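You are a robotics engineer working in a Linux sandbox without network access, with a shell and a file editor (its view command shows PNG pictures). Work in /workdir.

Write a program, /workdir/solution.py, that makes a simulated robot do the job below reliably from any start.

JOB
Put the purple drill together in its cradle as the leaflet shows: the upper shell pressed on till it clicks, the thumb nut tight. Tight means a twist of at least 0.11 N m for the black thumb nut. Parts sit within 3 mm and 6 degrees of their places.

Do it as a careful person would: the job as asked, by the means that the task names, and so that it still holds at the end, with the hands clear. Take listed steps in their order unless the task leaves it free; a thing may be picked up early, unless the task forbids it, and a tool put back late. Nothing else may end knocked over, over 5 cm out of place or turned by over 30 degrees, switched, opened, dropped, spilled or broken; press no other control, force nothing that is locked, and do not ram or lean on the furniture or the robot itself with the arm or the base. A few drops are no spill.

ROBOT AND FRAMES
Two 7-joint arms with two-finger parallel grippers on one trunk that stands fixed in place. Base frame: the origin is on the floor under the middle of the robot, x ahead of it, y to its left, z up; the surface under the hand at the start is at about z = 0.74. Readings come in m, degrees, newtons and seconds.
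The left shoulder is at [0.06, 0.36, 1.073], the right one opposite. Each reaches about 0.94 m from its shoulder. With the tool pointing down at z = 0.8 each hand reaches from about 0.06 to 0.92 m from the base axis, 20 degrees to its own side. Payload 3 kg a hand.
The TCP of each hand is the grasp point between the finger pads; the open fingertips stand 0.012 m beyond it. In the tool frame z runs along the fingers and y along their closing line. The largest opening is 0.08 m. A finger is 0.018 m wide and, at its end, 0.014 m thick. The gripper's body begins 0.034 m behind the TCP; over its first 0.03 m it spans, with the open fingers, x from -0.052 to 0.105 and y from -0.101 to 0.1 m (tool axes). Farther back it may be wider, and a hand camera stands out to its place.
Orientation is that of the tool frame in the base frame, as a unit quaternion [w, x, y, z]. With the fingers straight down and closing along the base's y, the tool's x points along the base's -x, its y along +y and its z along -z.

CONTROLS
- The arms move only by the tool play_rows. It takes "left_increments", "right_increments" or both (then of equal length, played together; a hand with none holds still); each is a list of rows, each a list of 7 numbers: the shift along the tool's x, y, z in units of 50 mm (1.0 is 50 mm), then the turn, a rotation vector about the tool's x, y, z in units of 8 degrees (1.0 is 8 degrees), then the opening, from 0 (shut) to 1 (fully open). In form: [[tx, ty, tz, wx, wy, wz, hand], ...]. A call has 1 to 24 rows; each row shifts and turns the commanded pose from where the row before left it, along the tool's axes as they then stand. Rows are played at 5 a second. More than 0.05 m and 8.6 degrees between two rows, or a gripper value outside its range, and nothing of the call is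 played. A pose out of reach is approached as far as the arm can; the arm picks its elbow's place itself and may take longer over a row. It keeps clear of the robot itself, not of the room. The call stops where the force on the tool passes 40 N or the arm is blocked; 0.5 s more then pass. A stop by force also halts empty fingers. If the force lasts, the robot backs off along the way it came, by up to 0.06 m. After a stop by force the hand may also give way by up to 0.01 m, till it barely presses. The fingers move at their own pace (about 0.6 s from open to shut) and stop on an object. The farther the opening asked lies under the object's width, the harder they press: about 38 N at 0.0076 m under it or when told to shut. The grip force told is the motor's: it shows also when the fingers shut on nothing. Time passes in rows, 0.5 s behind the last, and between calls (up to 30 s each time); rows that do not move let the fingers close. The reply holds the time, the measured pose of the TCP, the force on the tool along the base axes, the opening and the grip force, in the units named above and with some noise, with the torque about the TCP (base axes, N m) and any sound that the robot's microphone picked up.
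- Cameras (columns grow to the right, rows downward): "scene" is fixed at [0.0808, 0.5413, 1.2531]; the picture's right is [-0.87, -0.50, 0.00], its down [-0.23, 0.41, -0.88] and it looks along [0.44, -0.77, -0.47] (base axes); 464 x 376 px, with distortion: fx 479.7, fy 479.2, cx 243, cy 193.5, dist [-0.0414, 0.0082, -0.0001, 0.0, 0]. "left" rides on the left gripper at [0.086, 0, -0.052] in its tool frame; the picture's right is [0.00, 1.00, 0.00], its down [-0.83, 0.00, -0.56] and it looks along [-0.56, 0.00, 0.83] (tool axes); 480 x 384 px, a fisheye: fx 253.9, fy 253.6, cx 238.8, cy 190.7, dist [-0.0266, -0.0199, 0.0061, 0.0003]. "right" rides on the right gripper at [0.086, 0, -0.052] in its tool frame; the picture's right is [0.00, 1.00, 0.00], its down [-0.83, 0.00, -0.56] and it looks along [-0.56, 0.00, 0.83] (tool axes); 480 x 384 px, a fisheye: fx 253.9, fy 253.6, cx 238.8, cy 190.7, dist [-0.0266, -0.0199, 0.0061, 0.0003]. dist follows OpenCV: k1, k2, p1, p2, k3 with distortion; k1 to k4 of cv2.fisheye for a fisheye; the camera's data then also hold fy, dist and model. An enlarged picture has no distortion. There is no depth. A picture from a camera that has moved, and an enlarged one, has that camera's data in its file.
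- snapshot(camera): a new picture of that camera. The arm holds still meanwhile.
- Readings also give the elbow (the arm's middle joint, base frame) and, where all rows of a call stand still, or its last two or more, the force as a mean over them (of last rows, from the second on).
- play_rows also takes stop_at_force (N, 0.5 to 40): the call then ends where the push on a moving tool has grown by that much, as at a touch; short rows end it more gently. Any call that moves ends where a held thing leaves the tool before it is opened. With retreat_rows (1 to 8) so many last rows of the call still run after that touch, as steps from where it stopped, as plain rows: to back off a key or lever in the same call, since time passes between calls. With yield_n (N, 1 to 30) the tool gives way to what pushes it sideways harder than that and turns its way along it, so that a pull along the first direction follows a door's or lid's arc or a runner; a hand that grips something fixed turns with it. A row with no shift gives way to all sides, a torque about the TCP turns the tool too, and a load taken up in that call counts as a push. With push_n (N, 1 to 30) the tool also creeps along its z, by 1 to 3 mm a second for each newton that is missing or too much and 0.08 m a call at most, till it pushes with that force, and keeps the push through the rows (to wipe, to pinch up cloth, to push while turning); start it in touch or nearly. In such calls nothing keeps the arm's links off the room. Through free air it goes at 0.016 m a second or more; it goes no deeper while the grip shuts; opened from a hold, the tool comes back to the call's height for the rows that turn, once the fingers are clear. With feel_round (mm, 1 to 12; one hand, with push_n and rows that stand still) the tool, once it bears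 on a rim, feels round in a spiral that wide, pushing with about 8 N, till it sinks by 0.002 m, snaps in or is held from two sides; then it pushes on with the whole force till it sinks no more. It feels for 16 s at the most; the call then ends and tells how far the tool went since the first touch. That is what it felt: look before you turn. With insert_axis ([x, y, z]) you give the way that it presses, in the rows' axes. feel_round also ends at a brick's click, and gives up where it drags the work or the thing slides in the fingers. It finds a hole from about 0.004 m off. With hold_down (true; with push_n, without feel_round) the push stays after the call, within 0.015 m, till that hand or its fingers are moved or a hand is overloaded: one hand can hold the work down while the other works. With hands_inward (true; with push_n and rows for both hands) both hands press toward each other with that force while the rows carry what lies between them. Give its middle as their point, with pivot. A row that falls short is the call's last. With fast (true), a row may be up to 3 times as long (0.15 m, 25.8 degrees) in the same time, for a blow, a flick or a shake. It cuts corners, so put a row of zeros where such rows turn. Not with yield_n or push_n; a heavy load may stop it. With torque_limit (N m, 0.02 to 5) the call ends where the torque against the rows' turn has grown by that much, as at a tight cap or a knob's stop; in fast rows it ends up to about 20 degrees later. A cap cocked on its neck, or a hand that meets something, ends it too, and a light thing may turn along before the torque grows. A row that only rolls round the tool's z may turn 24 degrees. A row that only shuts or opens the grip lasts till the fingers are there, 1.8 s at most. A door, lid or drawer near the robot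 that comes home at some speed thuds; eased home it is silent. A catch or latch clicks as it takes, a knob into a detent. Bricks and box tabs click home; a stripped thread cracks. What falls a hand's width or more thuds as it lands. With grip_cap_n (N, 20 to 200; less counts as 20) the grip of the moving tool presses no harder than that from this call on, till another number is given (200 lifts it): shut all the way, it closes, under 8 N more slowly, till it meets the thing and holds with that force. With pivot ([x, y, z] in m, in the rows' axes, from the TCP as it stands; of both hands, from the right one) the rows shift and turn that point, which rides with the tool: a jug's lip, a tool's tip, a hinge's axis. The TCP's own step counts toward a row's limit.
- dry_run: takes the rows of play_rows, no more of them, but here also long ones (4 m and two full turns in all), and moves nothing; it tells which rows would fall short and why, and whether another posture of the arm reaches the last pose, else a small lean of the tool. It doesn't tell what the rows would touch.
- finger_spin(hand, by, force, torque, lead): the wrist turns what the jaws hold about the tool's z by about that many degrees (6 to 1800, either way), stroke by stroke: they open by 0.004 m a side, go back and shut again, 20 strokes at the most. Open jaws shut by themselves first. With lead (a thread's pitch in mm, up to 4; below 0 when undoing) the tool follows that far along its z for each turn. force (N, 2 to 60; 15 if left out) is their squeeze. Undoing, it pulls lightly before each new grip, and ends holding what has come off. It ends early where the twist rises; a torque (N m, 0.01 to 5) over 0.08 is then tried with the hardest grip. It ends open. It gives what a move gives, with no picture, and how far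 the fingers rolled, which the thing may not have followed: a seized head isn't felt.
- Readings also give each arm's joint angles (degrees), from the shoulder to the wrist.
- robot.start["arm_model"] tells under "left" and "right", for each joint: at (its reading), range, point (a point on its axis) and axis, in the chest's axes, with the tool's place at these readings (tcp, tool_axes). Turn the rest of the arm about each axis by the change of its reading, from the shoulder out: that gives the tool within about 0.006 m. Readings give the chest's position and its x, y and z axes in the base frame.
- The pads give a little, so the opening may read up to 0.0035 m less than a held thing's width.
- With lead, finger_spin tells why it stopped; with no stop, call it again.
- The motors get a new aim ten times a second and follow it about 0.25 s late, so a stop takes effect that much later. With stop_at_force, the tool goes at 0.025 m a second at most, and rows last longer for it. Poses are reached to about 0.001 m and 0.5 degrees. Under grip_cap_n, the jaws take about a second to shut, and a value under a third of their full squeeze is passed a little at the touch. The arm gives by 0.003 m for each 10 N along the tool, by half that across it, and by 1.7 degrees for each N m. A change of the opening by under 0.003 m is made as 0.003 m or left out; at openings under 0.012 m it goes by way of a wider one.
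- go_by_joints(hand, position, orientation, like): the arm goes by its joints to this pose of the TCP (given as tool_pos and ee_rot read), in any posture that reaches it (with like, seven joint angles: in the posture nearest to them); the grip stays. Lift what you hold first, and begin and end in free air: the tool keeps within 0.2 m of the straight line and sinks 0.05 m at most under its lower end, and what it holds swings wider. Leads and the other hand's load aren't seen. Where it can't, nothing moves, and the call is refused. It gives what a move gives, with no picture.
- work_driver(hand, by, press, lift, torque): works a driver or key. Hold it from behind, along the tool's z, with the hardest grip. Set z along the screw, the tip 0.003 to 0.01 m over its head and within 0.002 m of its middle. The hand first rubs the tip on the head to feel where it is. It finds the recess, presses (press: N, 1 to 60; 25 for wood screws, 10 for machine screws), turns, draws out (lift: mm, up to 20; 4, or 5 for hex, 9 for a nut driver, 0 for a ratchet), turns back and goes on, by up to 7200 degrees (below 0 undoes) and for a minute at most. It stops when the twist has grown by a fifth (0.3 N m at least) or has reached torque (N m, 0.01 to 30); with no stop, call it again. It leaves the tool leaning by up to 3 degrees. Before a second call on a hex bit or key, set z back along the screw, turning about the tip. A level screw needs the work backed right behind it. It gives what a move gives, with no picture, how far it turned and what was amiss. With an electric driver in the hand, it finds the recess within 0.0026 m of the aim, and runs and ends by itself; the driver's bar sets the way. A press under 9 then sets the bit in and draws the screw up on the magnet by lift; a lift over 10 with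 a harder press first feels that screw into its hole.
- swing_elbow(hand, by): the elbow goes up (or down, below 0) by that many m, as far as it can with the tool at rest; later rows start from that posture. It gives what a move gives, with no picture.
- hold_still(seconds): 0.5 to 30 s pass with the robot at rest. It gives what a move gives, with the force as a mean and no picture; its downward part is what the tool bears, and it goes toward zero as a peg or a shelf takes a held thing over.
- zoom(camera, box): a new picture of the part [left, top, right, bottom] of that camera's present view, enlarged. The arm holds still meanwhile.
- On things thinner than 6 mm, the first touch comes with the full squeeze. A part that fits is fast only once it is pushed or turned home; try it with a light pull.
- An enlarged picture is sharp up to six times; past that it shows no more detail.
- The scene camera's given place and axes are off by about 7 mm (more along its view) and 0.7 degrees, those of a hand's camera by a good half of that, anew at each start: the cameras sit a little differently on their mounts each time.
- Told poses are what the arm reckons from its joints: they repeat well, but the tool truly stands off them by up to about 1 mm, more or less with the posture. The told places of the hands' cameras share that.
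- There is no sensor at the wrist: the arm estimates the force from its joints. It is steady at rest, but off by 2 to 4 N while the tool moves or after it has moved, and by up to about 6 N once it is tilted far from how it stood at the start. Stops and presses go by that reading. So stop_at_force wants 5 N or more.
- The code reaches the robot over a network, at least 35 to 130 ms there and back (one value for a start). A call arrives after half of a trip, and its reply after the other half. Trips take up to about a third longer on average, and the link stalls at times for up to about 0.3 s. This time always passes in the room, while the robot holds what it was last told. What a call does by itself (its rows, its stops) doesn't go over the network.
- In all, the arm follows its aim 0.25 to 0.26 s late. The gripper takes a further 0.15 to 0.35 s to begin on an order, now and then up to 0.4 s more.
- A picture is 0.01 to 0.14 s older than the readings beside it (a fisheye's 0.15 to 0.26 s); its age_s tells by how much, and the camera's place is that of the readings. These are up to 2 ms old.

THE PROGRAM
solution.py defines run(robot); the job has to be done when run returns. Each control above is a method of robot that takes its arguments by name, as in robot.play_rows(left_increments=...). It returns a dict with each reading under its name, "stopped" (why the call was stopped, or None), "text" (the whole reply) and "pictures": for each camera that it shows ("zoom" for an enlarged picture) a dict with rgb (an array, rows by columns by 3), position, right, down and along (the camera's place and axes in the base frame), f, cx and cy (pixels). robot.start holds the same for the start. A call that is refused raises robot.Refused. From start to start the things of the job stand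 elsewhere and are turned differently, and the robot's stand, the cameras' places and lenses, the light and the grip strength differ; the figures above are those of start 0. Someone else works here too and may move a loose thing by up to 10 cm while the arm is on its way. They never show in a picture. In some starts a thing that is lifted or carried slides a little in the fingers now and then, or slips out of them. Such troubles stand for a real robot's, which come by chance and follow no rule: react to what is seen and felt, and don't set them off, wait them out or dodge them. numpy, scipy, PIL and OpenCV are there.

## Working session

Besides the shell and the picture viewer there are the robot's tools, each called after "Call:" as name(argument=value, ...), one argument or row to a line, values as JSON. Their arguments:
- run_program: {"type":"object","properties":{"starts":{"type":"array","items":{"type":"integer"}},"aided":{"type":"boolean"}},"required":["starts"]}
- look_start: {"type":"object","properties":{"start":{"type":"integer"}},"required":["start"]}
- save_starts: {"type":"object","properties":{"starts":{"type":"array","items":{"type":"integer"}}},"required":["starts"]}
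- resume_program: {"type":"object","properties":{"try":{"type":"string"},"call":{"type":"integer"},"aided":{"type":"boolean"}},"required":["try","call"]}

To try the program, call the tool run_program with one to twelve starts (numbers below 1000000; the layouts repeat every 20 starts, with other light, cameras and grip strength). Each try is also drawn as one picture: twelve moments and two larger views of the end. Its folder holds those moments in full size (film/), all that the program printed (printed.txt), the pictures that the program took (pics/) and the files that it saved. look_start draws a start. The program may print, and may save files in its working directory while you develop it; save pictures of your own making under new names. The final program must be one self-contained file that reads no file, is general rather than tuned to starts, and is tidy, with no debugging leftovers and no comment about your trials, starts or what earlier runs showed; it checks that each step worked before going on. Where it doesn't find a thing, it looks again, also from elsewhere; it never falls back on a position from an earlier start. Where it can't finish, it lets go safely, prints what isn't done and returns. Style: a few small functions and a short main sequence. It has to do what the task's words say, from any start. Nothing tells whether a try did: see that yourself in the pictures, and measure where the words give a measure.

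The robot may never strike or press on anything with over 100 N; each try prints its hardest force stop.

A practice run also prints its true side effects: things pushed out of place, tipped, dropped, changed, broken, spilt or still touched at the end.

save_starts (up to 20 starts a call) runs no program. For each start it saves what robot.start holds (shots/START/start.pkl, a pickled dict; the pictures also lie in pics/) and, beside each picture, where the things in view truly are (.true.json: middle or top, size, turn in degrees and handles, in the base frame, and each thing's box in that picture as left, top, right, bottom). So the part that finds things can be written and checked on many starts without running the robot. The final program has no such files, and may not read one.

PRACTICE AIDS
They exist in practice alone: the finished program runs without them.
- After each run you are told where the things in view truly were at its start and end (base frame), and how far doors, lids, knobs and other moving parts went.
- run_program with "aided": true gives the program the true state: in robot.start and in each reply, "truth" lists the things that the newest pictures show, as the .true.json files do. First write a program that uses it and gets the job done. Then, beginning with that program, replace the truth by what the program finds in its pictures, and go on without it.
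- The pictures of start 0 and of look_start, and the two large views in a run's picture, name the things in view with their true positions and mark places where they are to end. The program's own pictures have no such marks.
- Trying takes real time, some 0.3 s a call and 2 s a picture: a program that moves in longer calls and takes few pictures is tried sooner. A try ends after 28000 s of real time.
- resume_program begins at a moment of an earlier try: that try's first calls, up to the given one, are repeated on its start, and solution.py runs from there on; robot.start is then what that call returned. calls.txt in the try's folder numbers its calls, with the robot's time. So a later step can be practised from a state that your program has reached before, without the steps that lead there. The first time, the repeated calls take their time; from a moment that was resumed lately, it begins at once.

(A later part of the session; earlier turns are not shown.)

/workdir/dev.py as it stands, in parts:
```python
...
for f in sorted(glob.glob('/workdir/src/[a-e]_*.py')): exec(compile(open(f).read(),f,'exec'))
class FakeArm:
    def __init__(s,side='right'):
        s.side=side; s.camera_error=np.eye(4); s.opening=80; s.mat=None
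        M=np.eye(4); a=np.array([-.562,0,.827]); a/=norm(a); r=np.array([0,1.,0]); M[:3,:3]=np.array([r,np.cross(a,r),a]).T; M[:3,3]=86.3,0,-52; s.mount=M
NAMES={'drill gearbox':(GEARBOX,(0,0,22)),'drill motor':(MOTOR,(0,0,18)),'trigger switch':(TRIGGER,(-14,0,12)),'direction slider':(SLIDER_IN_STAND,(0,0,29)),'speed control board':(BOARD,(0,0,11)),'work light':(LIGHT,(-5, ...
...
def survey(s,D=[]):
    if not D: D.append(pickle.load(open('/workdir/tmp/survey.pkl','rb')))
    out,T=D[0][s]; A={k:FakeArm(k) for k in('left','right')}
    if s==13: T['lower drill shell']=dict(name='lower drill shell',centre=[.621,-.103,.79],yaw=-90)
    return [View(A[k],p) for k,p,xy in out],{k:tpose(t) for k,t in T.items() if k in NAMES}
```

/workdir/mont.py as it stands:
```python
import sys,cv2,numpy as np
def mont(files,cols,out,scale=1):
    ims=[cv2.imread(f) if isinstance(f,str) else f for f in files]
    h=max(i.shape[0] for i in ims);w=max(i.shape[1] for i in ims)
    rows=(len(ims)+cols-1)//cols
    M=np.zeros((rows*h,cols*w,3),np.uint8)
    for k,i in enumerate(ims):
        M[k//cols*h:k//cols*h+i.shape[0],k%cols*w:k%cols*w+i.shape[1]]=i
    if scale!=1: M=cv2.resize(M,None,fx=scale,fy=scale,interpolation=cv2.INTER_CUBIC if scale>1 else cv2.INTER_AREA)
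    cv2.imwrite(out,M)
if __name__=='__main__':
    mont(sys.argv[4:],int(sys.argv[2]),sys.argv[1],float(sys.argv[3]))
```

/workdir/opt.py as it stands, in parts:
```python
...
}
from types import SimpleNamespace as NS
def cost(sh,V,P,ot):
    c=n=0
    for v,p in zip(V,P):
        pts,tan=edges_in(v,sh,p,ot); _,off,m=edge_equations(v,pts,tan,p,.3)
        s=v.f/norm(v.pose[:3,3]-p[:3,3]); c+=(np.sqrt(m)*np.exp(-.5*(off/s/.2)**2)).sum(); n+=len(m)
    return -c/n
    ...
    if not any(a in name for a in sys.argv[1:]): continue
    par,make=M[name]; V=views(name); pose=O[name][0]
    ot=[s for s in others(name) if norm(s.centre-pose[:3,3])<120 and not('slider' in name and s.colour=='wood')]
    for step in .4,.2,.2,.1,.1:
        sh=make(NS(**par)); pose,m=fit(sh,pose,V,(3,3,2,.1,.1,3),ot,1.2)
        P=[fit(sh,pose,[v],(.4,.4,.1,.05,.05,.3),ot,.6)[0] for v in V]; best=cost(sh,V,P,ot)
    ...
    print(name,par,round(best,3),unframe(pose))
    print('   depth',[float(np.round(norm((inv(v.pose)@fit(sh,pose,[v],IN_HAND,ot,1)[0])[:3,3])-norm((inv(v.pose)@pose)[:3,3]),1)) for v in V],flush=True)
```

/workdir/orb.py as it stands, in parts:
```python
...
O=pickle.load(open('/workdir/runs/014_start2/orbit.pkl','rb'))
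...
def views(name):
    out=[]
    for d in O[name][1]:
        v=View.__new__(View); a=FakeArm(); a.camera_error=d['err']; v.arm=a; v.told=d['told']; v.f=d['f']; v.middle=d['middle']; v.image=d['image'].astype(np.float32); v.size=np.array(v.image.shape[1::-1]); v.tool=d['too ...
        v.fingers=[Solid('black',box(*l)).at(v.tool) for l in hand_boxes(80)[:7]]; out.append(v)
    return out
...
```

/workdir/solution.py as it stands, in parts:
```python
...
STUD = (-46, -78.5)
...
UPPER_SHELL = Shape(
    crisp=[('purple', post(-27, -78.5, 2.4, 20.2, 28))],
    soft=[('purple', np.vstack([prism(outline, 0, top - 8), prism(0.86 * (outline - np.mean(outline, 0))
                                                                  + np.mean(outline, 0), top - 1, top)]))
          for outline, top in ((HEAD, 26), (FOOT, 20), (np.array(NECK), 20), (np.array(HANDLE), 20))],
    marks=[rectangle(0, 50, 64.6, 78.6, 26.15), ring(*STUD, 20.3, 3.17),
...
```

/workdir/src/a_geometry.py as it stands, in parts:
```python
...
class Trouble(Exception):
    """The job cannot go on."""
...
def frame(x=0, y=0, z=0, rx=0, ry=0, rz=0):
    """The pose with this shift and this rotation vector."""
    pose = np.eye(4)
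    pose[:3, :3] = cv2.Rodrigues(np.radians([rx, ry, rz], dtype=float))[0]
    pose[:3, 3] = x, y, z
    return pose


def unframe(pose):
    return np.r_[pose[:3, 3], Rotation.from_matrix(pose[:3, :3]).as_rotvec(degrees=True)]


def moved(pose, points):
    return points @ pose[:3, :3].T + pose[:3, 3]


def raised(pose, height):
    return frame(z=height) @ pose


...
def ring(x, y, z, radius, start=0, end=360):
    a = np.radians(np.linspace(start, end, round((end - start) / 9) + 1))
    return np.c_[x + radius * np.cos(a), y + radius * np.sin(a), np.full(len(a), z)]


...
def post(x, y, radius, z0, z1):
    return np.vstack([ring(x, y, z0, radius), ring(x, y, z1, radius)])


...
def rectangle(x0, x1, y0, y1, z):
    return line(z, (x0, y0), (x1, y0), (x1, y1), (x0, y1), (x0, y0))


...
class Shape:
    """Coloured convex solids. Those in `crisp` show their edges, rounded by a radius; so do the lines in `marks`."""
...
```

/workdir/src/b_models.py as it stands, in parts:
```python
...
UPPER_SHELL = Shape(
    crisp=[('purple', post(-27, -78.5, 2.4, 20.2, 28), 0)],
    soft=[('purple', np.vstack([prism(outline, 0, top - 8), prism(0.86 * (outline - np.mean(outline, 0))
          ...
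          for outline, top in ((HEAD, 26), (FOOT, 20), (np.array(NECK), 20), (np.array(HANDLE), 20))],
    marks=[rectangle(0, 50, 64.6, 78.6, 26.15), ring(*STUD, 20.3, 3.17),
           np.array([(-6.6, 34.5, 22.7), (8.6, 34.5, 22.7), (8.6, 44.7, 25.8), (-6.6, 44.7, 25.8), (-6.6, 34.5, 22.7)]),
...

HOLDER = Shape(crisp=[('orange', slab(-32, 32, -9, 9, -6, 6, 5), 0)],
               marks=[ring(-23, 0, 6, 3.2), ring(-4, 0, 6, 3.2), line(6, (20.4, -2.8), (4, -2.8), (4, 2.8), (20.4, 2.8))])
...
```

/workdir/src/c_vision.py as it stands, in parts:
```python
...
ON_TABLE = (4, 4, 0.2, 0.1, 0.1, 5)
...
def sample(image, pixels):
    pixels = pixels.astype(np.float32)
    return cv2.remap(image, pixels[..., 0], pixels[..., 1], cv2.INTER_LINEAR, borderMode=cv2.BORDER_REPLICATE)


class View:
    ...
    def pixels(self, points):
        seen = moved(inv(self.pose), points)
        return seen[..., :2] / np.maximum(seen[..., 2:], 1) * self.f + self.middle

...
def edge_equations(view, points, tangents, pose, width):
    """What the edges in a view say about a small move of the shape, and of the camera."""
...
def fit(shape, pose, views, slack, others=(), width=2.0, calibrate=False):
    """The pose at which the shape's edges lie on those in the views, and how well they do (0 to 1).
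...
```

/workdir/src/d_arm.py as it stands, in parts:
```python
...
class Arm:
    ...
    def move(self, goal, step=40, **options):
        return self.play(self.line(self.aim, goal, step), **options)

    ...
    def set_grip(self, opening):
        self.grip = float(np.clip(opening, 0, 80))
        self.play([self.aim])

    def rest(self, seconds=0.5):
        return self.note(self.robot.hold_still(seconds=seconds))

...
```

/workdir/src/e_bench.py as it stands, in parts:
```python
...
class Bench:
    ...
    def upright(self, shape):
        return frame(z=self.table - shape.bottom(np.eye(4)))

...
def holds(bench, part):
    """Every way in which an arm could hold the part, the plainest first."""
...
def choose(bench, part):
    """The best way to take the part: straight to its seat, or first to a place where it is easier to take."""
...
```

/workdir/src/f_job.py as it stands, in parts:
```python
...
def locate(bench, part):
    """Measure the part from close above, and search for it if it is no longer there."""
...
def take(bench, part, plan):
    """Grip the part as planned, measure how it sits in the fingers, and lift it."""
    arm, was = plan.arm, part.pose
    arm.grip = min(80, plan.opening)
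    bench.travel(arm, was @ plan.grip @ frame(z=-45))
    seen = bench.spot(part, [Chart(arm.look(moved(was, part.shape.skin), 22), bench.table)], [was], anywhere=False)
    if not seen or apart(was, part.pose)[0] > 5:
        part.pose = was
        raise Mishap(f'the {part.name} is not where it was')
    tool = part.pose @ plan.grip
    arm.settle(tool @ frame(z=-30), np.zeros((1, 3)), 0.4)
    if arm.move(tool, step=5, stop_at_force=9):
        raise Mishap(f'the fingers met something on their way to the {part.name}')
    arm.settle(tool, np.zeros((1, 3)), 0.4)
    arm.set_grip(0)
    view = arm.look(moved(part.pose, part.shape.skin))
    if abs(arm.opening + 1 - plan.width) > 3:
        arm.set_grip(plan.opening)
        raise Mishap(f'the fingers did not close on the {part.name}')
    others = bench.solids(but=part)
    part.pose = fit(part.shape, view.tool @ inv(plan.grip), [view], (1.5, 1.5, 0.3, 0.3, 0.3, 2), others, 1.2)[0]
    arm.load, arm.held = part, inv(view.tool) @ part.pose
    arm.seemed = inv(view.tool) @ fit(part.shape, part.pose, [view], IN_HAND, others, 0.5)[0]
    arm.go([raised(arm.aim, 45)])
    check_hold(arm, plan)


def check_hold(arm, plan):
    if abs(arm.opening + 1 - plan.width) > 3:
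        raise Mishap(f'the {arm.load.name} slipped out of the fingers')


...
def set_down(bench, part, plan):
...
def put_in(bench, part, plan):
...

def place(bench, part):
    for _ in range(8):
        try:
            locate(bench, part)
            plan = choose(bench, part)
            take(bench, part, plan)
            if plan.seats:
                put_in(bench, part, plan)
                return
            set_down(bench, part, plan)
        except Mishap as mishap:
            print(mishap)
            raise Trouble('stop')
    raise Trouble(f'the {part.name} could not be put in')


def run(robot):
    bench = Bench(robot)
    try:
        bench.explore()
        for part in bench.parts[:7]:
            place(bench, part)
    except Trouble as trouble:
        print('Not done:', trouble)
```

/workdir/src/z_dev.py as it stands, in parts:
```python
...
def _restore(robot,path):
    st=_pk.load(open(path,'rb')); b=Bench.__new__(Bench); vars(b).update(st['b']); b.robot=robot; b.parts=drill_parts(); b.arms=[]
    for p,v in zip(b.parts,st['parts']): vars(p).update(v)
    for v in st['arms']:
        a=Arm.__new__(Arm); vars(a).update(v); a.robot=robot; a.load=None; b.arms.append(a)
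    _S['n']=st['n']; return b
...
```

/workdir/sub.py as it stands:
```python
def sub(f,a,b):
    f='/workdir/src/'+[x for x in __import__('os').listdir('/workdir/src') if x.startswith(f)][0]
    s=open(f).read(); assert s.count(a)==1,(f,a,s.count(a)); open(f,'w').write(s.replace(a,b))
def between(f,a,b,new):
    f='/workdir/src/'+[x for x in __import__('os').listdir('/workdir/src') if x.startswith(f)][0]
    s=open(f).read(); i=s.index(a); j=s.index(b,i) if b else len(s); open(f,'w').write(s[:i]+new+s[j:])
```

View /workdir/tmp/o_shell.png

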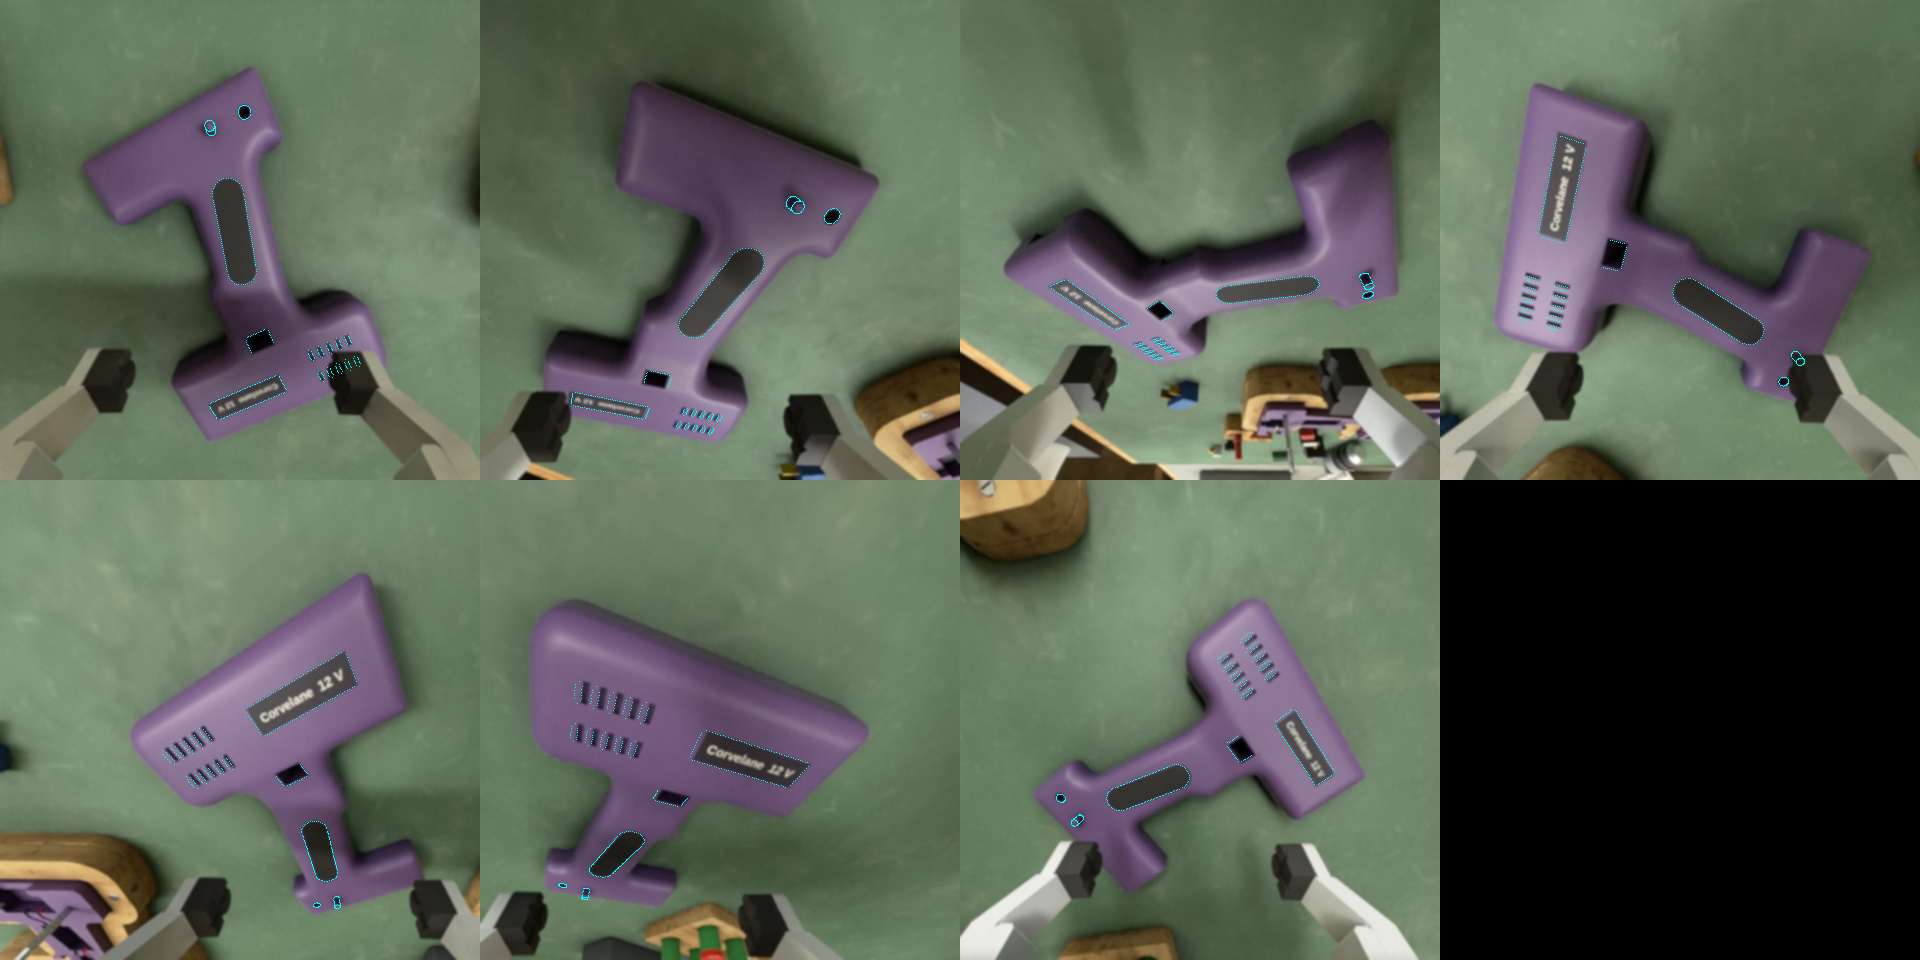

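```bash
cd /workdir && python - <<'E'
s=open('opt.py').read()
s=s.replace("\n}\nfrom types","""
'upper shell':(dict(px=-27,py=-78.5,pz=28,pr=2.4,l0=0,l1=50,m0=64.6,m1=78.6,lz=26.15,hz=20.3,hr=3.17,z0=22.7,z1=25.8,ax=-8.5,ay=-4.5,bx=-20.5,by=-46.5,gz=20.2,gr=8.55,vx=-49,vw=2.4,vp=6,v0=61.5,v1=77.5,vh=4,vz=26.15),lambda p:Shape(crisp=[('purple', post(p.px, p.py, p.pr, 20.2, p.pz), 0)],
    marks=[rectangle(p.l0, p.l1, p.m0, p.m1, p.lz), ring(*STUD, p.hz, p.hr),
           np.array([(-6.6, 34.4, p.z0), (8.6, 34.4, p.z0), (8.6, 44.6, p.z1), (-6.6, 44.6, p.z1), (-6.6, 34.4, p.z0)]),
           np.vstack([ring(p.ax, p.ay, p.gz, p.gr, -16, 164), ring(p.bx, p.by, p.gz, p.gr, 164, 344),ring(p.ax, p.ay, p.gz, p.gr, -16, -7)[:1]]),
           *[rectangle(p.vx+k*p.vp, p.vx+k*p.vp+p.vw, y - p.vh, y + p.vh, p.vz) for k in range(5) for y in (p.v0, p.v1)]])),
}
from types""")
s=s.replace("edge_equations(v,pts,tan,p,.3)","edge_equations(v,pts,tan,p,.3*K)").replace("off/s/.2)","off/s/.2/K)").replace("from types","K=2.5\nfrom types")
s=s.replace("for step in .4,.2,.2,.1,.1:","for step in .4,.4,.4,.2,.2,.2,.1,.1:").replace("(3,3,2,.1,.1,3),ot,1.2)","(3,3,2,.03,.03,3),ot,1.2)")
s=s.replace("    print('   depth'","    for v in V: print(unframe(inv(pose)@fit(sh,pose,[v],(2,2,.05,.05,.05,2),ot,1)[0])[[0,1,5]])\n    print('   depth'")
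open('opt.py','w').write(s)
E
OMP_NUM_THREADS=1 python opt.py upper
```

```text
upper shell {'px': -27.0, 'py': -78.5, 'pz': 27.1, 'pr': 2.1, 'l0': 2.1, 'l1': 47.8, 'm0': 64.4, 'm1': 78.2, 'lz': 26.15, 'hz': 20.3, 'hr': 2.87, 'z0': 22.8, 'z1': 25.4, 'ax': -7.5, 'ay': -4.7, 'bx': -20.0, 'by': -46.6, 'gz': 20.2, 'gr': 8.35, 'vx': -49.4, 'vw': 2.4, 'vp': 6, 'v0': 62.2, 'v1': 77.8, 'vh': 3.6, 'vz': 26.05} -0.687 [471.83 230.47 740.88   0.03   0.02 118.04]
[-0.19  0.25  0.02]
[0.08 0.09 0.09]
[ 0.09  0.05 -0.08]
[ 0.38  0.02 -0.04]
[-0.22 -0.08 -0.06]
[ 0.04 -0.2   0.05]
[-0.18  0.01  0.04]
   depth [0.2, 0.2, 0.2, 0.2, -0.4, -0.2, -0.1]
```

```bash
cd /workdir && python - <<'E'
from sub import *
between('b',"    marks=[rectangle(0, 50, 64.6","HOLDER = ",'''    marks=[rectangle(2.1, 47.8, 64.4, 78.2, 26.15), ring(*STUD, 20.3, 2.95),
           np.array([(-6.6, 34.4, 22.8), (8.6, 34.4, 22.8), (8.6, 44.6, 25.4), (-6.6, 44.6, 25.4), (-6.6, 34.4, 22.8)]),
           np.vstack([ring(-7.5, -4.7, 20.2, 8.35, -16, 164), ring(-20, -46.6, 20.2, 8.35, 164, 344),
                      ring(-7.5, -4.7, 20.2, 8.35, -16, -7)[:1]]),
           *[rectangle(x - 49.4, x - 47, y - 3.6, y + 3.6, 26.1) for x in range(0, 25, 6) for y in (62.2, 77.8)]])

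''')
sub('b','post(-27, -78.5, 2.4, 20.2, 28)','post(-27, -78.5, 2.3, 20.2, 27.4)')
E
cat > t8.py <<'E'
from dev import *
np.set_printoptions(precision=2,suppress=True)
R={k:[] for k in NAMES}
for s in range(20):
    V,T=survey(s)
    for k in ('upper drill shell','lower drill shell'):
        sh=NAMES[k][0]; p=T[k]
        v=min(V,key=lambda v:norm(v.pixels(p[:3,3])-240))
        q,m=max((fit(sh,p@frame(x,y),[v],ON_TABLE,width=3) for x in(-6,0,6) for y in (-6,0,6)),key=lambda r:r[1]); R[k].append(unframe(inv(p)@q)[[0,1,5]])
for k in R:
    if R[k]: print(k,np.median(R[k],0),np.std(R[k],0)/4.4, np.array(R[k])[:,2])
E
OMP_NUM_THREADS=1 python t8.py; python - <<'E'
import cv2,sys
sys.path.insert(0,'/workdir')
from orb import *
V=views('upper shell'); ims=[]
pose=fit(UPPER_SHELL,O['upper shell'][0],V,(3,3,2,.03,.03,3),[],1.2)[0]
# rectified views of the slot and the hole
for c,z in (((1,39.5),24),((-38,-78.5),20.3)):
  for v in (V[0],V[1],V[3],V[4],V[6]):
    g=np.dstack([*np.meshgrid(c[0]+np.arange(-20,20,.125),c[1]-np.arange(-20,20,.125)),np.full((320,320),z)])
    im=np.clip(sample(v.image,v.pixels(moved(pose,g)))*1.6,0,255).astype(np.uint8)[:,:,::-1].copy()
    im[160,:]=im[:,160]=(0,255,255); ims.append(im)
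mont(ims,5,'/workdir/tmp/a.png')
E
```

```text
Traceback (most recent call last):
  File "/workdir/t8.py", line 5, in <module>
    V,T=survey(s)
        ~~~~~~^^^
  File "/workdir/dev.py", line 25, in survey
    return [View(A[k],p) for k,p,xy in out],{k:tpose(t) for k,t in T.items() if k in NAMES}
            ~~~~^^^^^^^^
  File "/workdir/src/c_vision.py", line 40, in __init__
    self.fingers = arm.blinds(self.tool)
                   ^^^^^^^^^^
AttributeError: 'FakeArm' object has no attribute 'blinds'
```

View /workdir/tmp/a.png

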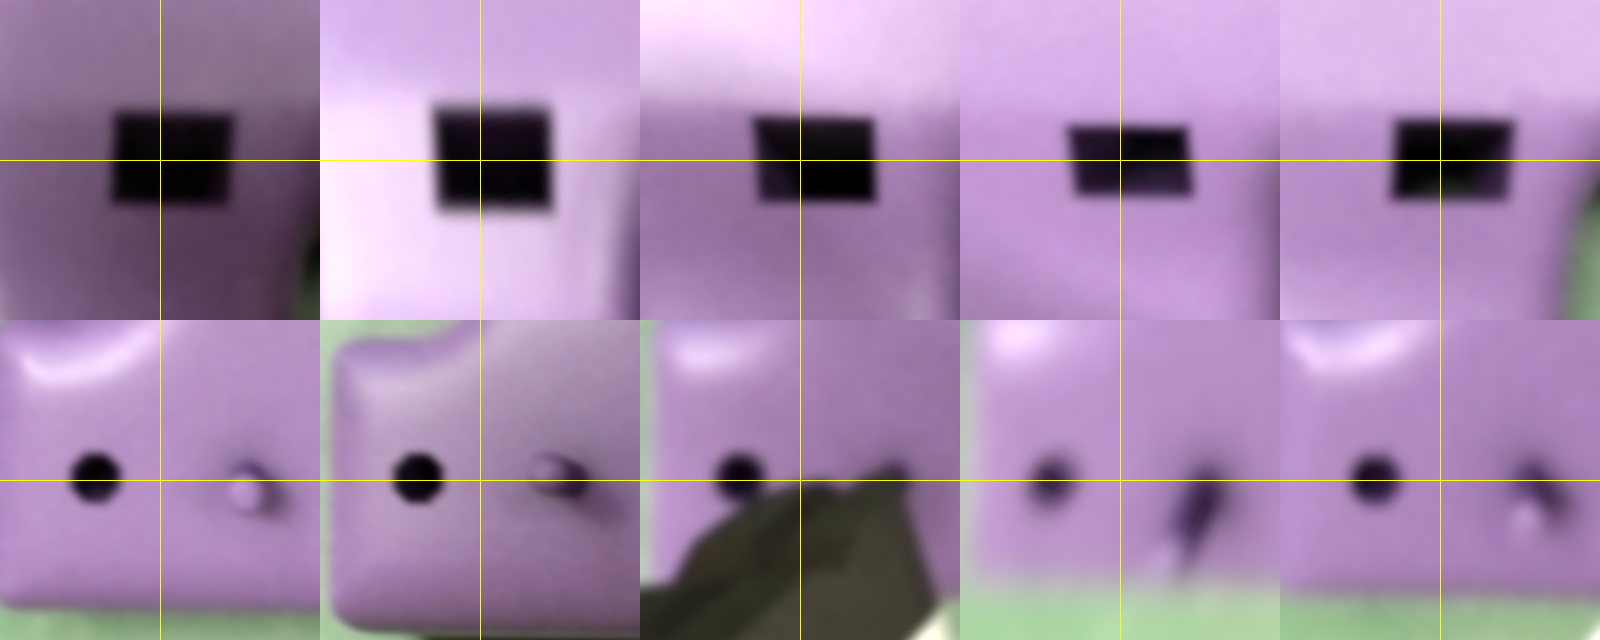

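```bash
cd /workdir && sed -i "s/^class FakeArm:/class FakeArm:\n    blinds=Arm.blinds/" dev.py && python - <<'E'
s=open('opt.py').read()
s=s.replace("px=-27,py=-78.5,pz=28,pr=2.4,l0=0,l1=50,m0=64.6,m1=78.6,lz=26.15,hz=20.3,hr=3.17,z0=22.7,z1=25.8,ax=-8.5,ay=-4.5,bx=-20.5,by=-46.5,gz=20.2,gr=8.55,vx=-49,vw=2.4,vp=6,v0=61.5,v1=77.5,vh=4,vz=26.15",
"px=-27,py=-78.5,pz=27.4,pr=2.3,l0=0.2,l1=46,m0=65.2,m1=79,lz=26.15,hz=20.3,hr=3.1,z0=22.8,z1=25.4,ax=-8.5,ay=-4.3,bx=-20.4,by=-46.3,gz=20.2,gr=8.35,vx=-51.3,vw=2.4,vp=6,v0=62,v1=77.6,vh=3.6,vz=26.1")
s=s.replace("pose=O[name][0]\n","pose=O[name][0]\n    if 'upper' in name: pose=frame(471.83,230.47,740.88,rz=118.04)@frame(-46.2,-78.3,0,rz=-.75)@frame(46,78.5)\n")
open('opt.py','w').write(s)
E
export OMP_NUM_THREADS=1; python opt.py upper > tmp/o1 & python t8.py; wait; cat tmp/o1
```

```text
upper drill shell [-0.39 -1.25  0.16] [0.64 0.71 0.13] [ 0.03  0.61  0.43  0.2  -0.03  0.03  0.48 -1.44  0.01  0.81  0.12 -0.28
  1.16  0.55 -0.12  0.31  0.57  0.06 -0.98  0.79]
lower drill shell [-0.08  0.24  0.06] [0.74 0.63 0.07] [ 0.07 -0.15  0.04  0.24 -0.15  0.82  0.33 -0.22 -0.14  0.01 -0.4   0.22
 -0.45  0.02  0.52  0.4   0.2   0.13  0.08 -0.29]
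upper shell {'px': -26.9, 'py': -78.4, 'pz': 27.3, 'pr': 2.1, 'l0': 0.2, 'l1': 46, 'm0': 65.1, 'm1': 78.9, 'lz': 26.15, 'hz': 20.4, 'hr': 2.9, 'z0': 23.3, 'z1': 25.6, 'ax': -8.4, 'ay': -4.3, 'bx': -20.4, 'by': -46.4, 'gz': 20.2, 'gr': 8.35, 'vx': -51.3, 'vw': 2.4, 'vp': 6, 'v0': 61.8, 'v1': 78.0, 'vh': 3.6, 'vz': 26.1} -0.72 [471.74 231.55 740.87   0.01   0.01 117.34]
[-0.19  0.27  0.01]
[0.06 0.06 0.09]
[ 0.08  0.07 -0.04]
[ 0.38  0.09 -0.03]
[-0.2  -0.02 -0.06]
[ 0.04 -0.15  0.03]
[-0.18  0.07  0.03]
   depth [-0.0, 0.0, 0.1, 0.2, 0.1, -0.1, -0.0]
```

```bash
cd /workdir && python - <<'E'
from sub import *
between('b',"    marks=[rectangle(2.1","HOLDER = ",'''    marks=[rectangle(0.2, 46, 65.1, 78.9, 26.15), ring(*STUD, 20.4, 2.95),
           np.array([(-6.6, 34.4, 23.3), (8.6, 34.4, 23.3), (8.6, 44.6, 25.6), (-6.6, 44.6, 25.6), (-6.6, 34.4, 23.3)]),
           np.vstack([ring(-8.4, -4.3, 20.2, 8.35, -16, 164), ring(-20.4, -46.4, 20.2, 8.35, 164, 344),
                      ring(-8.4, -4.3, 20.2, 8.35, -16, -7)[:1]]),
           *[rectangle(x - 51.3, x - 48.9, y - 3.6, y + 3.6, 26.1) for x in range(0, 25, 6) for y in (61.8, 78)]])

''')
sub('b','post(-27, -78.5, 2.3, 20.2, 27.4)','post(-27, -78.5, 2.2, 20.2, 27.4)')
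E
OMP_NUM_THREADS=1 python t8.py | head -2
cat > tmp/x.py <<'E'
def _resume(robot):
    b=_restore(robot,'/workdir/runs/013_start2/state0119.pkl'); b.table-=1
    try:
        for part in b.parts[:7]: place(b,part)
    except Trouble as e: print(e)
E
./mk tmp/x.py
```

```text
upper drill shell [ 0.57 -1.93 -0.1 ] [0.69 0.71 0.15] [ 0.56 -0.07 -0.27 -0.49  0.52 -1.79 -0.24 -0.72  0.41  0.15 -0.56  0.07
  0.45 -0.13  0.42  0.73 -0.15 -0.6  -1.7   0.08]
```

Call:
resume_program(
  try="013_start2",
  call=119,
  aided=true,
)

```text
start 2: the program ran to its end; ended at 192 s after 19 calls; force stops 0; side effects: none; picture: runs/015_start2/film.png
truly, at the start (base frame, m): drill motor middle [0.656, -0.266, 0.758], turned 100.0 degrees; drill gearbox middle [0.738, -0.334, 0.762], turned 84.0 degrees; trigger switch middle [0.626, -0.175, 0.752], turned 104.0 degrees; speed control board middle [0.617, -0.411, 0.751], turned 101.0 degrees; contact block middle [0.423, 0.02, 0.751], turned -128.0 degrees; work light middle [0.462, -0.339, 0.75], turned 165.0 degrees; direction slider middle [0.501, -0.124, 0.769], turned -95.0 degrees; bit holder middle [0.538, -0.219, 0.746], turned -9.0 degrees; upper drill shell middle [0.471, 0.232, 0.755], turned 117.0 degrees; black thumb nut middle [0.494, -0.29, 0.749], turned -60.0 degrees; battery cell middle [0.592, 0.393, 0.766], turned 90.0 degrees; battery cell middle [0.538, 0.393, 0.766], turned 90.0 degrees; lower drill shell middle [0.621, -0.003, 0.79], turned -90.0 degrees; slider stand middle [0.501, -0.124, 0.752], turned -95.0 degrees; battery cell middle [0.592, 0.447, 0.766], turned 90.0 degrees; cell stand middle [0.565, 0.42, 0.748], turned -90.0 degrees
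truly, at the end (base frame, m): drill motor middle [0.656, -0.266, 0.758], turned 100.0 degrees; drill gearbox middle [0.737, -0.33, 0.762], turned 84.0 degrees; trigger switch middle [0.626, -0.175, 0.752], turned 104.0 degrees; speed control board middle [0.617, -0.411, 0.751], turned 101.0 degrees; contact block middle [0.423, 0.02, 0.751], turned -128.0 degrees; work light middle [0.462, -0.339, 0.75], turned 165.0 degrees; direction slider middle [0.501, -0.124, 0.769], turned -95.0 degrees; bit holder middle [0.538, -0.219, 0.746], turned -9.0 degrees; upper drill shell middle [0.471, 0.232, 0.755], turned 117.0 degrees; black thumb nut middle [0.494, -0.29, 0.749], turned -60.0 degrees; slider stand middle [0.501, -0.124, 0.752], turned -95.0 degrees; battery cell middle [0.538, 0.447, 0.766], turned 90.0 degrees; lower drill shell middle [0.621, -0.003, 0.79], turned -90.0 degrees; battery cell middle [0.538, 0.393, 0.766], turned 90.0 degrees; battery cell middle [0.592, 0.447, 0.766], turned 90.0 degrees; cell stand middle [0.565, 0.42, 0.748], turned -90.0 degrees
the right arm was stopped: stopped in row 2 (right hand): the held thing left the tool; the commanded pose is now the measured one
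stop
```

```bash
cd /workdir; cat runs/015_start2/log.txt | grep -v "search\|measure_hold\|let_go\| locate\|: 9} STOP: None" | cut -c1-250
```

```text
#119 [0s] place gearbox
    spot gearbox [ 738.6 -333.7  762.    -0.    -0.    84.2] err [0.6 0.3 0. ] yaw 0.2 tilt 0
  plan right cost 5 pitch 0 roll 0 w 43 open 55 lift 0 seats True goal [690.  -79.7 778.9   0.1   0.  -90.2]
  #125 [9s] take gearbox
    spot gearbox [ 738.6 -333.   761.9   -0.     0.    84.1] err [ 0.6  1.  -0.1] yaw 0.1 tilt 0
    #132 settle [ 0.2 -0.2 -0.2 -0.1 -0.  -0.1]
    #134 settle [ 0.1  0.   0.  -0.1 -0.  -0.1]
    #137 fit1 GEARBOX moved [-0.8  0.3  0.  -0.   0.3 -0.4] merit 0.53
    #137 fit2 GEARBOX moved [-0.2 -0.  -0.1 -0.2  0.1 -0. ] merit 0.53
    #138 play_rows {} STOP: the held thing left the tool; the commanded pose is now the measured o F [-2.2, -0.3, 0.0] pos [0.7396, -0.3285, 0.813] op 0.0336 []
    !! Mishap the right arm was stopped: stopped in row 2 (right hand): the held thing left the tool; the commanded pose is now the measured one
  !! Trouble stop
END 138 26s
```

```bash
cd /workdir && python - <<'E'
from sub import *
between('f','def place(','def run(','''def recover(bench, part, plan):
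    """After a mishap: get the hand clear, and put down what it still holds."""
    arm = plan.arm
    arm.rest()
    if arm.load:
        part.pose = arm.pose @ arm.held
        if not holding(arm, plan):
            arm.load = None
            part.pose = frame(*part.pose[:2, 3], rz=unframe(part.pose)[5]) @ bench.upright(part.shape)
    arm.move(raised(arm.aim, max(0, bench.table + 130 - arm.aim[2, 3])))
    if arm.load:
        raise Trouble('still holding')


def place(bench, part):
    for _ in range(8):
        locate(bench, part)
        plan = choose(bench, part)
        try:
            take(bench, part, plan)
            if plan.seats:
                put_in(bench, part, plan)
                return
            set_down(bench, part, plan)
        except Mishap as mishap:
            print(f'Trying again: {mishap}')
            recover(bench, part, plan)
    raise Trouble(f'the {part.name} could not be put in')


''')
sub('f','''def check_hold(arm, plan):
    if abs(arm.opening + 1 - plan.width) > 3:
''','''def holding(arm, plan):
    return abs(arm.opening + 1 - plan.width) < 3


def check_hold(arm, plan):
    if not holding(arm, plan):
''')
sub('f','''    if abs(arm.opening + 1 - plan.width) > 3:
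        arm.set_grip(plan.opening)''','''    if not holding(arm, plan):
        arm.set_grip(plan.opening)''')
E
./mk tmp/x.py
```

```text
(no output)
```

Call:
resume_program(
  try="013_start2",
  call=119,
  aided=true,
)

```text
start 2: the program ran to its end; ended at 520 s after 279 calls; force stops 0; side effects: cd lamp is still touched; picture: runs/016_start2/film.png
truly, at the start (base frame, m): drill motor middle [0.656, -0.266, 0.758], turned 100.0 degrees; drill gearbox middle [0.738, -0.334, 0.762], turned 84.0 degrees; trigger switch middle [0.626, -0.175, 0.752], turned 104.0 degrees; speed control board middle [0.617, -0.411, 0.751], turned 101.0 degrees; contact block middle [0.423, 0.02, 0.751], turned -128.0 degrees; work light middle [0.462, -0.339, 0.75], turned 165.0 degrees; direction slider middle [0.501, -0.124, 0.769], turned -95.0 degrees; bit holder middle [0.538, -0.219, 0.746], turned -9.0 degrees; upper drill shell middle [0.471, 0.232, 0.755], turned 117.0 degrees; black thumb nut middle [0.494, -0.29, 0.749], turned -60.0 degrees; battery cell middle [0.592, 0.393, 0.766], turned 90.0 degrees; battery cell middle [0.538, 0.393, 0.766], turned 90.0 degrees; lower drill shell middle [0.621, -0.003, 0.79], turned -90.0 degrees; slider stand middle [0.501, -0.124, 0.752], turned -95.0 degrees; battery cell middle [0.592, 0.447, 0.766], turned 90.0 degrees; cell stand middle [0.565, 0.42, 0.748], turned -90.0 degrees
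truly, at the end (base frame, m): drill motor middle [0.691, 0.022, 0.779], turned -90.0 degrees; drill gearbox middle [0.691, -0.079, 0.779], turned -90.0 degrees; trigger switch middle [0.636, -0.01, 0.779], turned -90.0 degrees; speed control board middle [0.589, 0.017, 0.779], turned -90.0 degrees; contact block middle [0.423, 0.02, 0.751], turned -128.0 degrees; work light middle [0.543, -0.037, 0.855], turned -89.0 degrees; direction slider middle [0.66, -0.003, 0.779], turned 90.0 degrees; bit holder middle [0.538, -0.219, 0.746], turned -9.0 degrees; upper drill shell middle [0.471, 0.232, 0.755], turned 117.0 degrees; black thumb nut middle [0.494, -0.29, 0.749], turned -60.0 degrees; lower drill shell middle [0.621, -0.002, 0.79], turned -90.0 degrees; slider stand middle [0.501, -0.124, 0.752], turned -95.0 degrees; battery cell middle [0.538, 0.447, 0.766], turned 90.0 degrees; battery cell middle [0.538, 0.393, 0.766], turned 90.0 degrees; purple drill leaflet middle [0.909, 0.039, 0.873], turned -91.0 degrees; battery cell middle [0.592, 0.447, 0.766], turned 90.0 degrees
Trying again: the right arm was stopped: stopped in row 11 (right hand): the held thing left the tool; the commanded pose is now the measured one
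Trying again: the work light did not go in
still holding
```

```bash
cd /workdir; cat > lg <<'E'
#!/bin/bash
cat /workdir/runs/$1*/log.txt | grep -v "search\|measure_hold\|let_go\| locate\|: 9} STOP: None\|] take\|] put_in" | cut -c1-${2:-230}
E
chmod +x lg; ./lg 016
```

```text
#119 [0s] place gearbox
    spot gearbox [ 738.7 -333.6  762.    -0.    -0.    84.2] err [0.7 0.4 0. ] yaw 0.2 tilt 0
  plan right cost 5 pitch 0 roll 0 w 43 open 55 lift 0 seats True goal [690.  -79.7 778.9   0.1   0.  -90.2]
    spot gearbox [ 738.8 -333.2  761.9   -0.     0.    84.1] err [ 0.8  0.8 -0.1] yaw 0.1 tilt 0
    #132 settle [ 0.1  0.3 -0.2 -0.1 -0.   0.1]
    #134 settle [ 0.1  0.4  0.2 -0.1 -0.   0.1]
    #137 fit1 GEARBOX moved [-0.6  0.3 -0.  -0.   0.3 -0.1] merit 0.54
    #137 fit2 GEARBOX moved [-0.2 -0.  -0.1  0.   0.2 -0. ] merit 0.54
    held vs plan [-0.6  0.3 -0.  -0.   0.3 -0.1] opening 43.6 err [  1.    0.5 -45.2] yaw -0.1 tilt 0
      #145 fit3 GEARBOX moved [-0.2 -0.1 -0.   0.2  0.1 -0.1] merit 0.54
    #147 fit4 LOWER_SHELL moved [-0.   0.3 -0.  -0.   0.   0. ] merit 0.73
    #159 settle [ 0.5 -0.4 -0.3  0.1 -0.1  0. ]
    #160 play_rows {'stop_at_force': 7} STOP: None F [-1.8, -0.6, -1.3] pos [0.6901, -0.0848, 0.7849] op 0.0436 []
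    lowered [ 0.   0.1 -0.   0.   0.3 -0. ] lift 0
    #165 fit5 GEARBOX moved [-0.7  0.2 -0.8  0.1  0.6 -0.1] merit 0.59
    seated? [-0.7  0.6 -0.8  0.1  0.6 -0.1] err [-0.  -0.7 -0.1] yaw -0.2 tilt 0
CHECKPOINT 165
#165 [50s] place motor
    spot motor [ 656.1 -266.1  759.     0.    -0.    99.4] err [ 0.1 -0.1  1. ] yaw -0.6 tilt 0
  plan right cost 13 pitch 0 roll 0 w 36.2 open 48.2 lift 7 seats True goal [690.4  21.3 779.1   0.1   0.  -90.2]
    spot motor [ 656.2 -265.4  758.4    0.    -0.    99.4] err [0.2 0.6 0.4] yaw -0.6 tilt 0
    #177 settle [ 0.2  0.3 -0.7 -0.1  0.2 -0.1]
    #179 settle [-0.1  0.3 -0.3 -0.1  0.2 -0.2]
    #182 fit6 MOTOR moved [-1.   0.2 -0.8  0.1 -0.1 -0.3] merit 0.65
    #182 fit7 MOTOR moved [-0.1  0.  -0.1  0.1  0.  -0. ] merit 0.66
    held vs plan [-1.   0.2 -0.8  0.1 -0.1 -0.3] opening 35.2 err [  0.6   0.  -45.1] yaw -0.6 tilt 0
      #189 fit8 MOTOR moved [-0.  -0.  -0.  -0.1  0.  -0. ] merit 0.70
    #191 fit9 LOWER_SHELL moved [-0.6 -0.2  0.3  0.  -0.   0. ] merit 0.78
    #196 settle [ 0.1 -0.2  0.1 -0.  -0.1  0. ]
    #197 play_rows {'stop_at_force': 7} STOP: None F [-2.2, 0.4, -1.6] pos [0.6902, 0.0224, 0.7938] op 0.0352 []
    lowered [ 0.4  0.2  7.1 -0.   0.1 -0. ] lift 7
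    #202 fit10 MOTOR moved [-0.3  0.1 -0.5 -0.   0.4 -0.1] merit 0.75
    seated? [-1.  -0.  -0.2 -0.   0.4 -0. ] err [ 0.4 -0.7  0.1] yaw -0.2 tilt 0
CHECKPOINT 202
#202 [98s] place trigger switch
    spot trigger switch [ 629.4 -188.8  752.    -0.     0.   103.7] err [ 0.1 -0.2 -0. ] yaw -0.3 tilt 0
  plan right cost 5 pitch 0 roll 0 w 32 open 44 lift 1 seats True goal [635.3   2.5 779.    0.1   0.  -90.2]
    spot trigger switch [ 629.  -188.4  751.9   -0.     0.   103.7] err [-0.3  0.2 -0.1] yaw -0.3 tilt 0
    #218 settle [-0.  -0.1  0.5 -0.1 -0.2  0. ]
    #220 settle [-0.1 -0.2  0.7 -0.1  0.2  0. ]
    #223 fit11 TRIGGER moved [-0.4  0.2  0.5  0.1  0.2  0.1] merit 0.68
    #223 fit12 TRIGGER moved [ 0.1  0.   0.1  0.1  0.  -0. ] merit 0.68
    held vs plan [-0.4  0.2  0.5  0.1  0.2  0.1] opening 31.0 err [  0.2  -0.1 -45.2] yaw -0.2 tilt 0
      #230 fit13 TRIGGER moved [ 0.1 -0.  -0.  -0.2 -0.   0. ] merit 0.74
    #232 fit14 LOWER_SHELL moved [-0.1 -0.3  0.1 -0.   0.   0.1] merit 0.61
    #244 settle [-0.  -0.3 -0.2 -0.1  0.  -0. ]
    #245 play_rows {'stop_at_force': 7} STOP: None F [-2.3, 2.0, -0.4] pos [0.6355, 0.002, 0.7931] op 0.031 []
    lowered [ 0.2  0.6  1.  -0.2  0.1 -0.1] lift 1
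    #250 fit15 TRIGGER moved [-0.6  0.4 -0.2 -0.1  0.2 -0.1] merit 0.76
    seated? [-0.7  0.1 -0.1 -0.1  0.2 -0. ] err [ 0.3 -0.5 -0. ] yaw -0.2 tilt 0
CHECKPOINT 250
#250 [160s] place direction slider
    spot direction slider [ 501.4 -123.8  769.     0.     0.    84.7] err [ 0.4  0.2 -0. ] yaw 179.7 tilt 0
  plan right cost 1 pitch 0 roll 0 w 14 open 26 lift 0 seats True goal [660.3  -3.6 779.    0.1   0.  -90.2]
    spot direction slider [ 501.2 -123.7  768.8    0.    -0.    84.7] err [ 0.2  0.3 -0.2] yaw 179.7 tilt 0
    #261 settle [ 0.  -0.2 -0.3  0.1  0.1  0.1]
    #263 settle [ 0.3 -0.2  0.4  0.1  0.1  0.1]
    #266 fit16 SLIDER moved [ 0.4  0.4  0.1 -0.1 -0.   0.9] merit 0.41
    #266 fit17 SLIDER moved [ 0.1  0.2 -0.2 -0.8 -1.1 -0.8] merit 0.42
    held vs plan [ 0.4  0.4  0.1 -0.1 -0.   0.9] opening 13.0 err [  1.7   1.  -44.1] yaw -179.4 tilt 1
      #273 fit18 SLIDER moved [-0.2 -0.  -1.   1.1  1.  -0.4] merit 0.56
    #275 fit19 LOWER_SHELL moved [-0.6  0.   0.1  0.   0.   0. ] merit 0.72
    #282 settle [-0.2  0.   0.1  0.2  0.   0. ]
    #283 play_rows {'stop_at_force': 7} STOP: None F [-0.9, -0.7, 0.3] pos [0.6573, -0.003, 0.8068] op 0.013 []
    lowered [ 0.8 -0.2  0.7 -0.2 -0.2 -0. ] lift 0
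    #288 fit20 SLIDER moved [ 0.5 -0.2  0.1  0.5  0.1 -0.1] merit 0.72
    seated? [-0.2 -0.1  0.2  0.5  0.1 -0.1] err [0.3 0.4 0. ] yaw 179.8 tilt 0
CHECKPOINT 288
#288 [206s] place speed board
    spot speed board [ 617.1 -410.4  750.9   -0.    -0.   101.4] err [ 0.1  0.6 -0.1] yaw 0.4 tilt 0
  plan right cost 4 pitch 0 roll 0 w 20 open 32 lift 0 seats True goal [588.4  15.7 779.    0.   -0.1  89.8]
    spot speed board [ 617.4 -410.2  750.8    0.     0.   101.2] err [ 0.4  0.8 -0.2] yaw 0.2 tilt 0
    #301 settle [-0.1 -0.3  0.7 -0.1  0.1 -0.1]
    #303 settle [-0.1 -0.1  0.1 -0.1  0.1 -0.1]
    #306 fit21 BOARD moved [-0.2  1.1  0.1  0.1 -0.1 -0.8] merit 0.85
    #306 fit22 BOARD moved [ 0.  0.  0.  0. -0.  0.] merit 0.85
    held vs plan [-0.2  1.1  0.1  0.1 -0.1 -0.8] opening 19.0 err [  0.7   0.9 -44.9] yaw 0.1 tilt 0
    #309 play_rows {} STOP: the held thing left the tool; the commanded pose is now the measured o F [-0.8, 0.0, -0.5] pos [0.5946, -0.0783, 0.8325] op 0.0 []
    !! Mishap the right arm was stopped: stopped in row 11 (right hand): the held thing left the tool; the commanded pose is now the measured one
    spot speed board [ 596.1 -125.3  750.8    0.    -0.    87.8] err [ 0.1 -0.3 -0.2] yaw -0.2 tilt 0
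    spot speed board [ 596.5 -125.2  750.7   -0.    -0.    87.9] err [ 0.5 -0.2 -0.3] yaw -0.1 tilt 0
  plan right cost 1 pitch 0 roll 0 w 20 open 32 lift 0 seats True goal [588.4  15.7 779.    0.1   0.  -90.2]
    spot speed board [ 596.2 -124.9  750.5   -0.    -0.    87.6] err [ 0.2  0.1 -0.5] yaw -0.4 tilt 0
    #327 settle [ 0.3 -0.2  0.6 -0.1 -0.   0.1]
    #336 settle [ 0.  -0.4  0.1 -0.1 -0.   0.1]
    #339 fit23 BOARD moved [ 0.2  0.3  0.3  0.6 -0.2  0.2] merit 0.75
    #339 fit24 BOARD moved [ 0.1  0.1 -0.1  0.1 -0.3 -0.2] merit 0.75
    held vs plan [ 0.2  0.3  0.3  0.6 -0.2  0.2] opening 19.0 err [ -0.    0.7 -45.4] yaw -0.3 tilt 0
      #346 fit25 BOARD moved [-0.1  0.1 -0.1 -0.   0.2  0.2] merit 0.81
    #348 fit26 LOWER_SHELL moved [-0.  -0.4  0.1 -0.  -0.   0. ] merit 0.66
    #350 settle [-0.2  0.1 -0.4 -0.1  0.1 -0.1]
    #351 play_rows {'stop_at_force': 7} STOP: None F [-0.7, -1.4, -0.5] pos [0.5879, 0.0159, 0.7948] op 0.019 []
    lowered [-0.1 -0.  -0.  -0.1  0.1  0.1] lift 0
    #356 fit27 BOARD moved [-0.5  0.3 -0.5 -0.1 -0.5 -0.1] merit 0.89
    seated? [-0.5 -0.1 -0.4 -0.1 -0.5 -0. ] err [ 0.4 -0.3 -0. ] yaw -0.2 tilt 0
CHECKPOINT 356
#356 [287s] place work light
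    spot work light [ 467.1 -339.7  750.     0.    -0.   165. ] err [ 0.2  0.6 -0. ] yaw -0.0 tilt 0
  plan right cost 4 pitch 0 roll 0 w 18.2 open 30.2 lift 0 seats True goal [542.2 -33.1 778.8   0.1   0.  -90.2]
    spot work light [ 467.  -340.   750.     0.    -0.   164.3] err [ 0.2  0.4 -0. ] yaw -0.7 tilt 0
    #369 settle [ 0.3  0.2 -0.   0.1  0.2  0.2]
    #372 settle [-0.   0.1 -0.  -0.2 -0.3 -0.3]
    #375 fit28 LIGHT moved [ 0.5  0.2 -0.1 -0.   0.3 -0.3] merit 0.76
    #375 fit29 LIGHT moved [-0.2  0.  -0.1 -0.1  0.5 -0. ] merit 0.77
    held vs plan [ 0.5  0.2 -0.1 -0.   0.3 -0.3] opening 17.0 err [  1.3   0.7 -44.9] yaw -0.7 tilt 0
      #382 fit30 LIGHT moved [0.8 0.  0.8 0.  6.3 0. ] merit 0.66
    #384 fit31 LOWER_SHELL moved [ 0.2  0.  -0.  -0.   0.   0.1] merit 0.66
    #388 settle [ 0.1  0.1 -0.1  0.2 -0.1 -0. ]
    #389 play_rows {'stop_at_force': 7} STOP: the force on the tool changed by as much as was asked; the commanded p F [-2.7, -1.0, -0.2] pos [0.5424, -0.0308, 0.7948] op 0.0166 []
    #390 play_rows {'push_n': 8, 'feel_round': 3} STOP: it sank and bears again, or is held from two sides; the commanded pose F [-1.2, -0.6, 1.4] pos [0.5411, -0.0329, 0.795] op 0.0166 []
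        TEXT right joints allow a turn about the tool's z of: [210.0, -190.0] | the right tool went since the first touch: [-0.0012, -0.0019, 0.0002] | stopped in row 3 (right hand): it sank and bears again, or is held from two si
    #391 play_rows {'stop_at_force': 7} STOP: the force on the tool changed by as much as was asked; the commanded p F [-0.6, -1.3, 0.6] pos [0.5417, -0.0321, 0.7951] op 0.0166 []
    #392 play_rows {'push_n': 8, 'feel_round': 3} STOP: it sank and bears again, or is held from two sides; the commanded pose F [-0.2, -0.2, -0.2] pos [0.54, -0.0299, 0.7949] op 0.0166 []
        TEXT right joints allow a turn about the tool's z of: [210.0, -190.0] | the right tool went since the first touch: [-0.0017, 0.0023, 0.0002] | stopped in row 3 (right hand): it sank and bears again, or is held from two sid
    #393 play_rows {'stop_at_force': 7} STOP: the force on the tool changed by as much as was asked; the commanded p F [-0.8, 0.5, 0.3] pos [0.5405, -0.0299, 0.7949] op 0.0166 []
    #394 play_rows {'push_n': 8, 'feel_round': 3} STOP: it sank and bears again, or is held from two sides; the commanded pose F [-0.1, -0.7, 0.1] pos [0.5399, -0.0327, 0.795] op 0.0166 []
        TEXT right joints allow a turn about the tool's z of: [210.0, -190.0] | the right tool went since the first touch: [-0.0007, -0.0028, 0.0002] | stopped in row 3 (right hand): it sank and bears again, or is held from two si
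    #395 play_rows {'stop_at_force': 7} STOP: the force on the tool changed by as much as was asked; the commanded p F [-1.3, 2.0, 1.0] pos [0.5403, -0.0323, 0.795] op 0.0166 []
    #396 play_rows {'push_n': 8, 'feel_round': 3} STOP: it sank and bears again, or is held from two sides; the commanded pose F [-1.1, 0.3, 0.2] pos [0.5431, -0.0302, 0.7947] op 0.0166 []
        TEXT right joints allow a turn about the tool's z of: [210.0, -190.0] | the right tool went since the first touch: [0.0027, 0.002, 0.0001] | stopped in row 3 (right hand): it sank and bears again, or is held from two sides
    !! Mishap the work light did not go in
  !! Trouble still holding
END 398 382s
```

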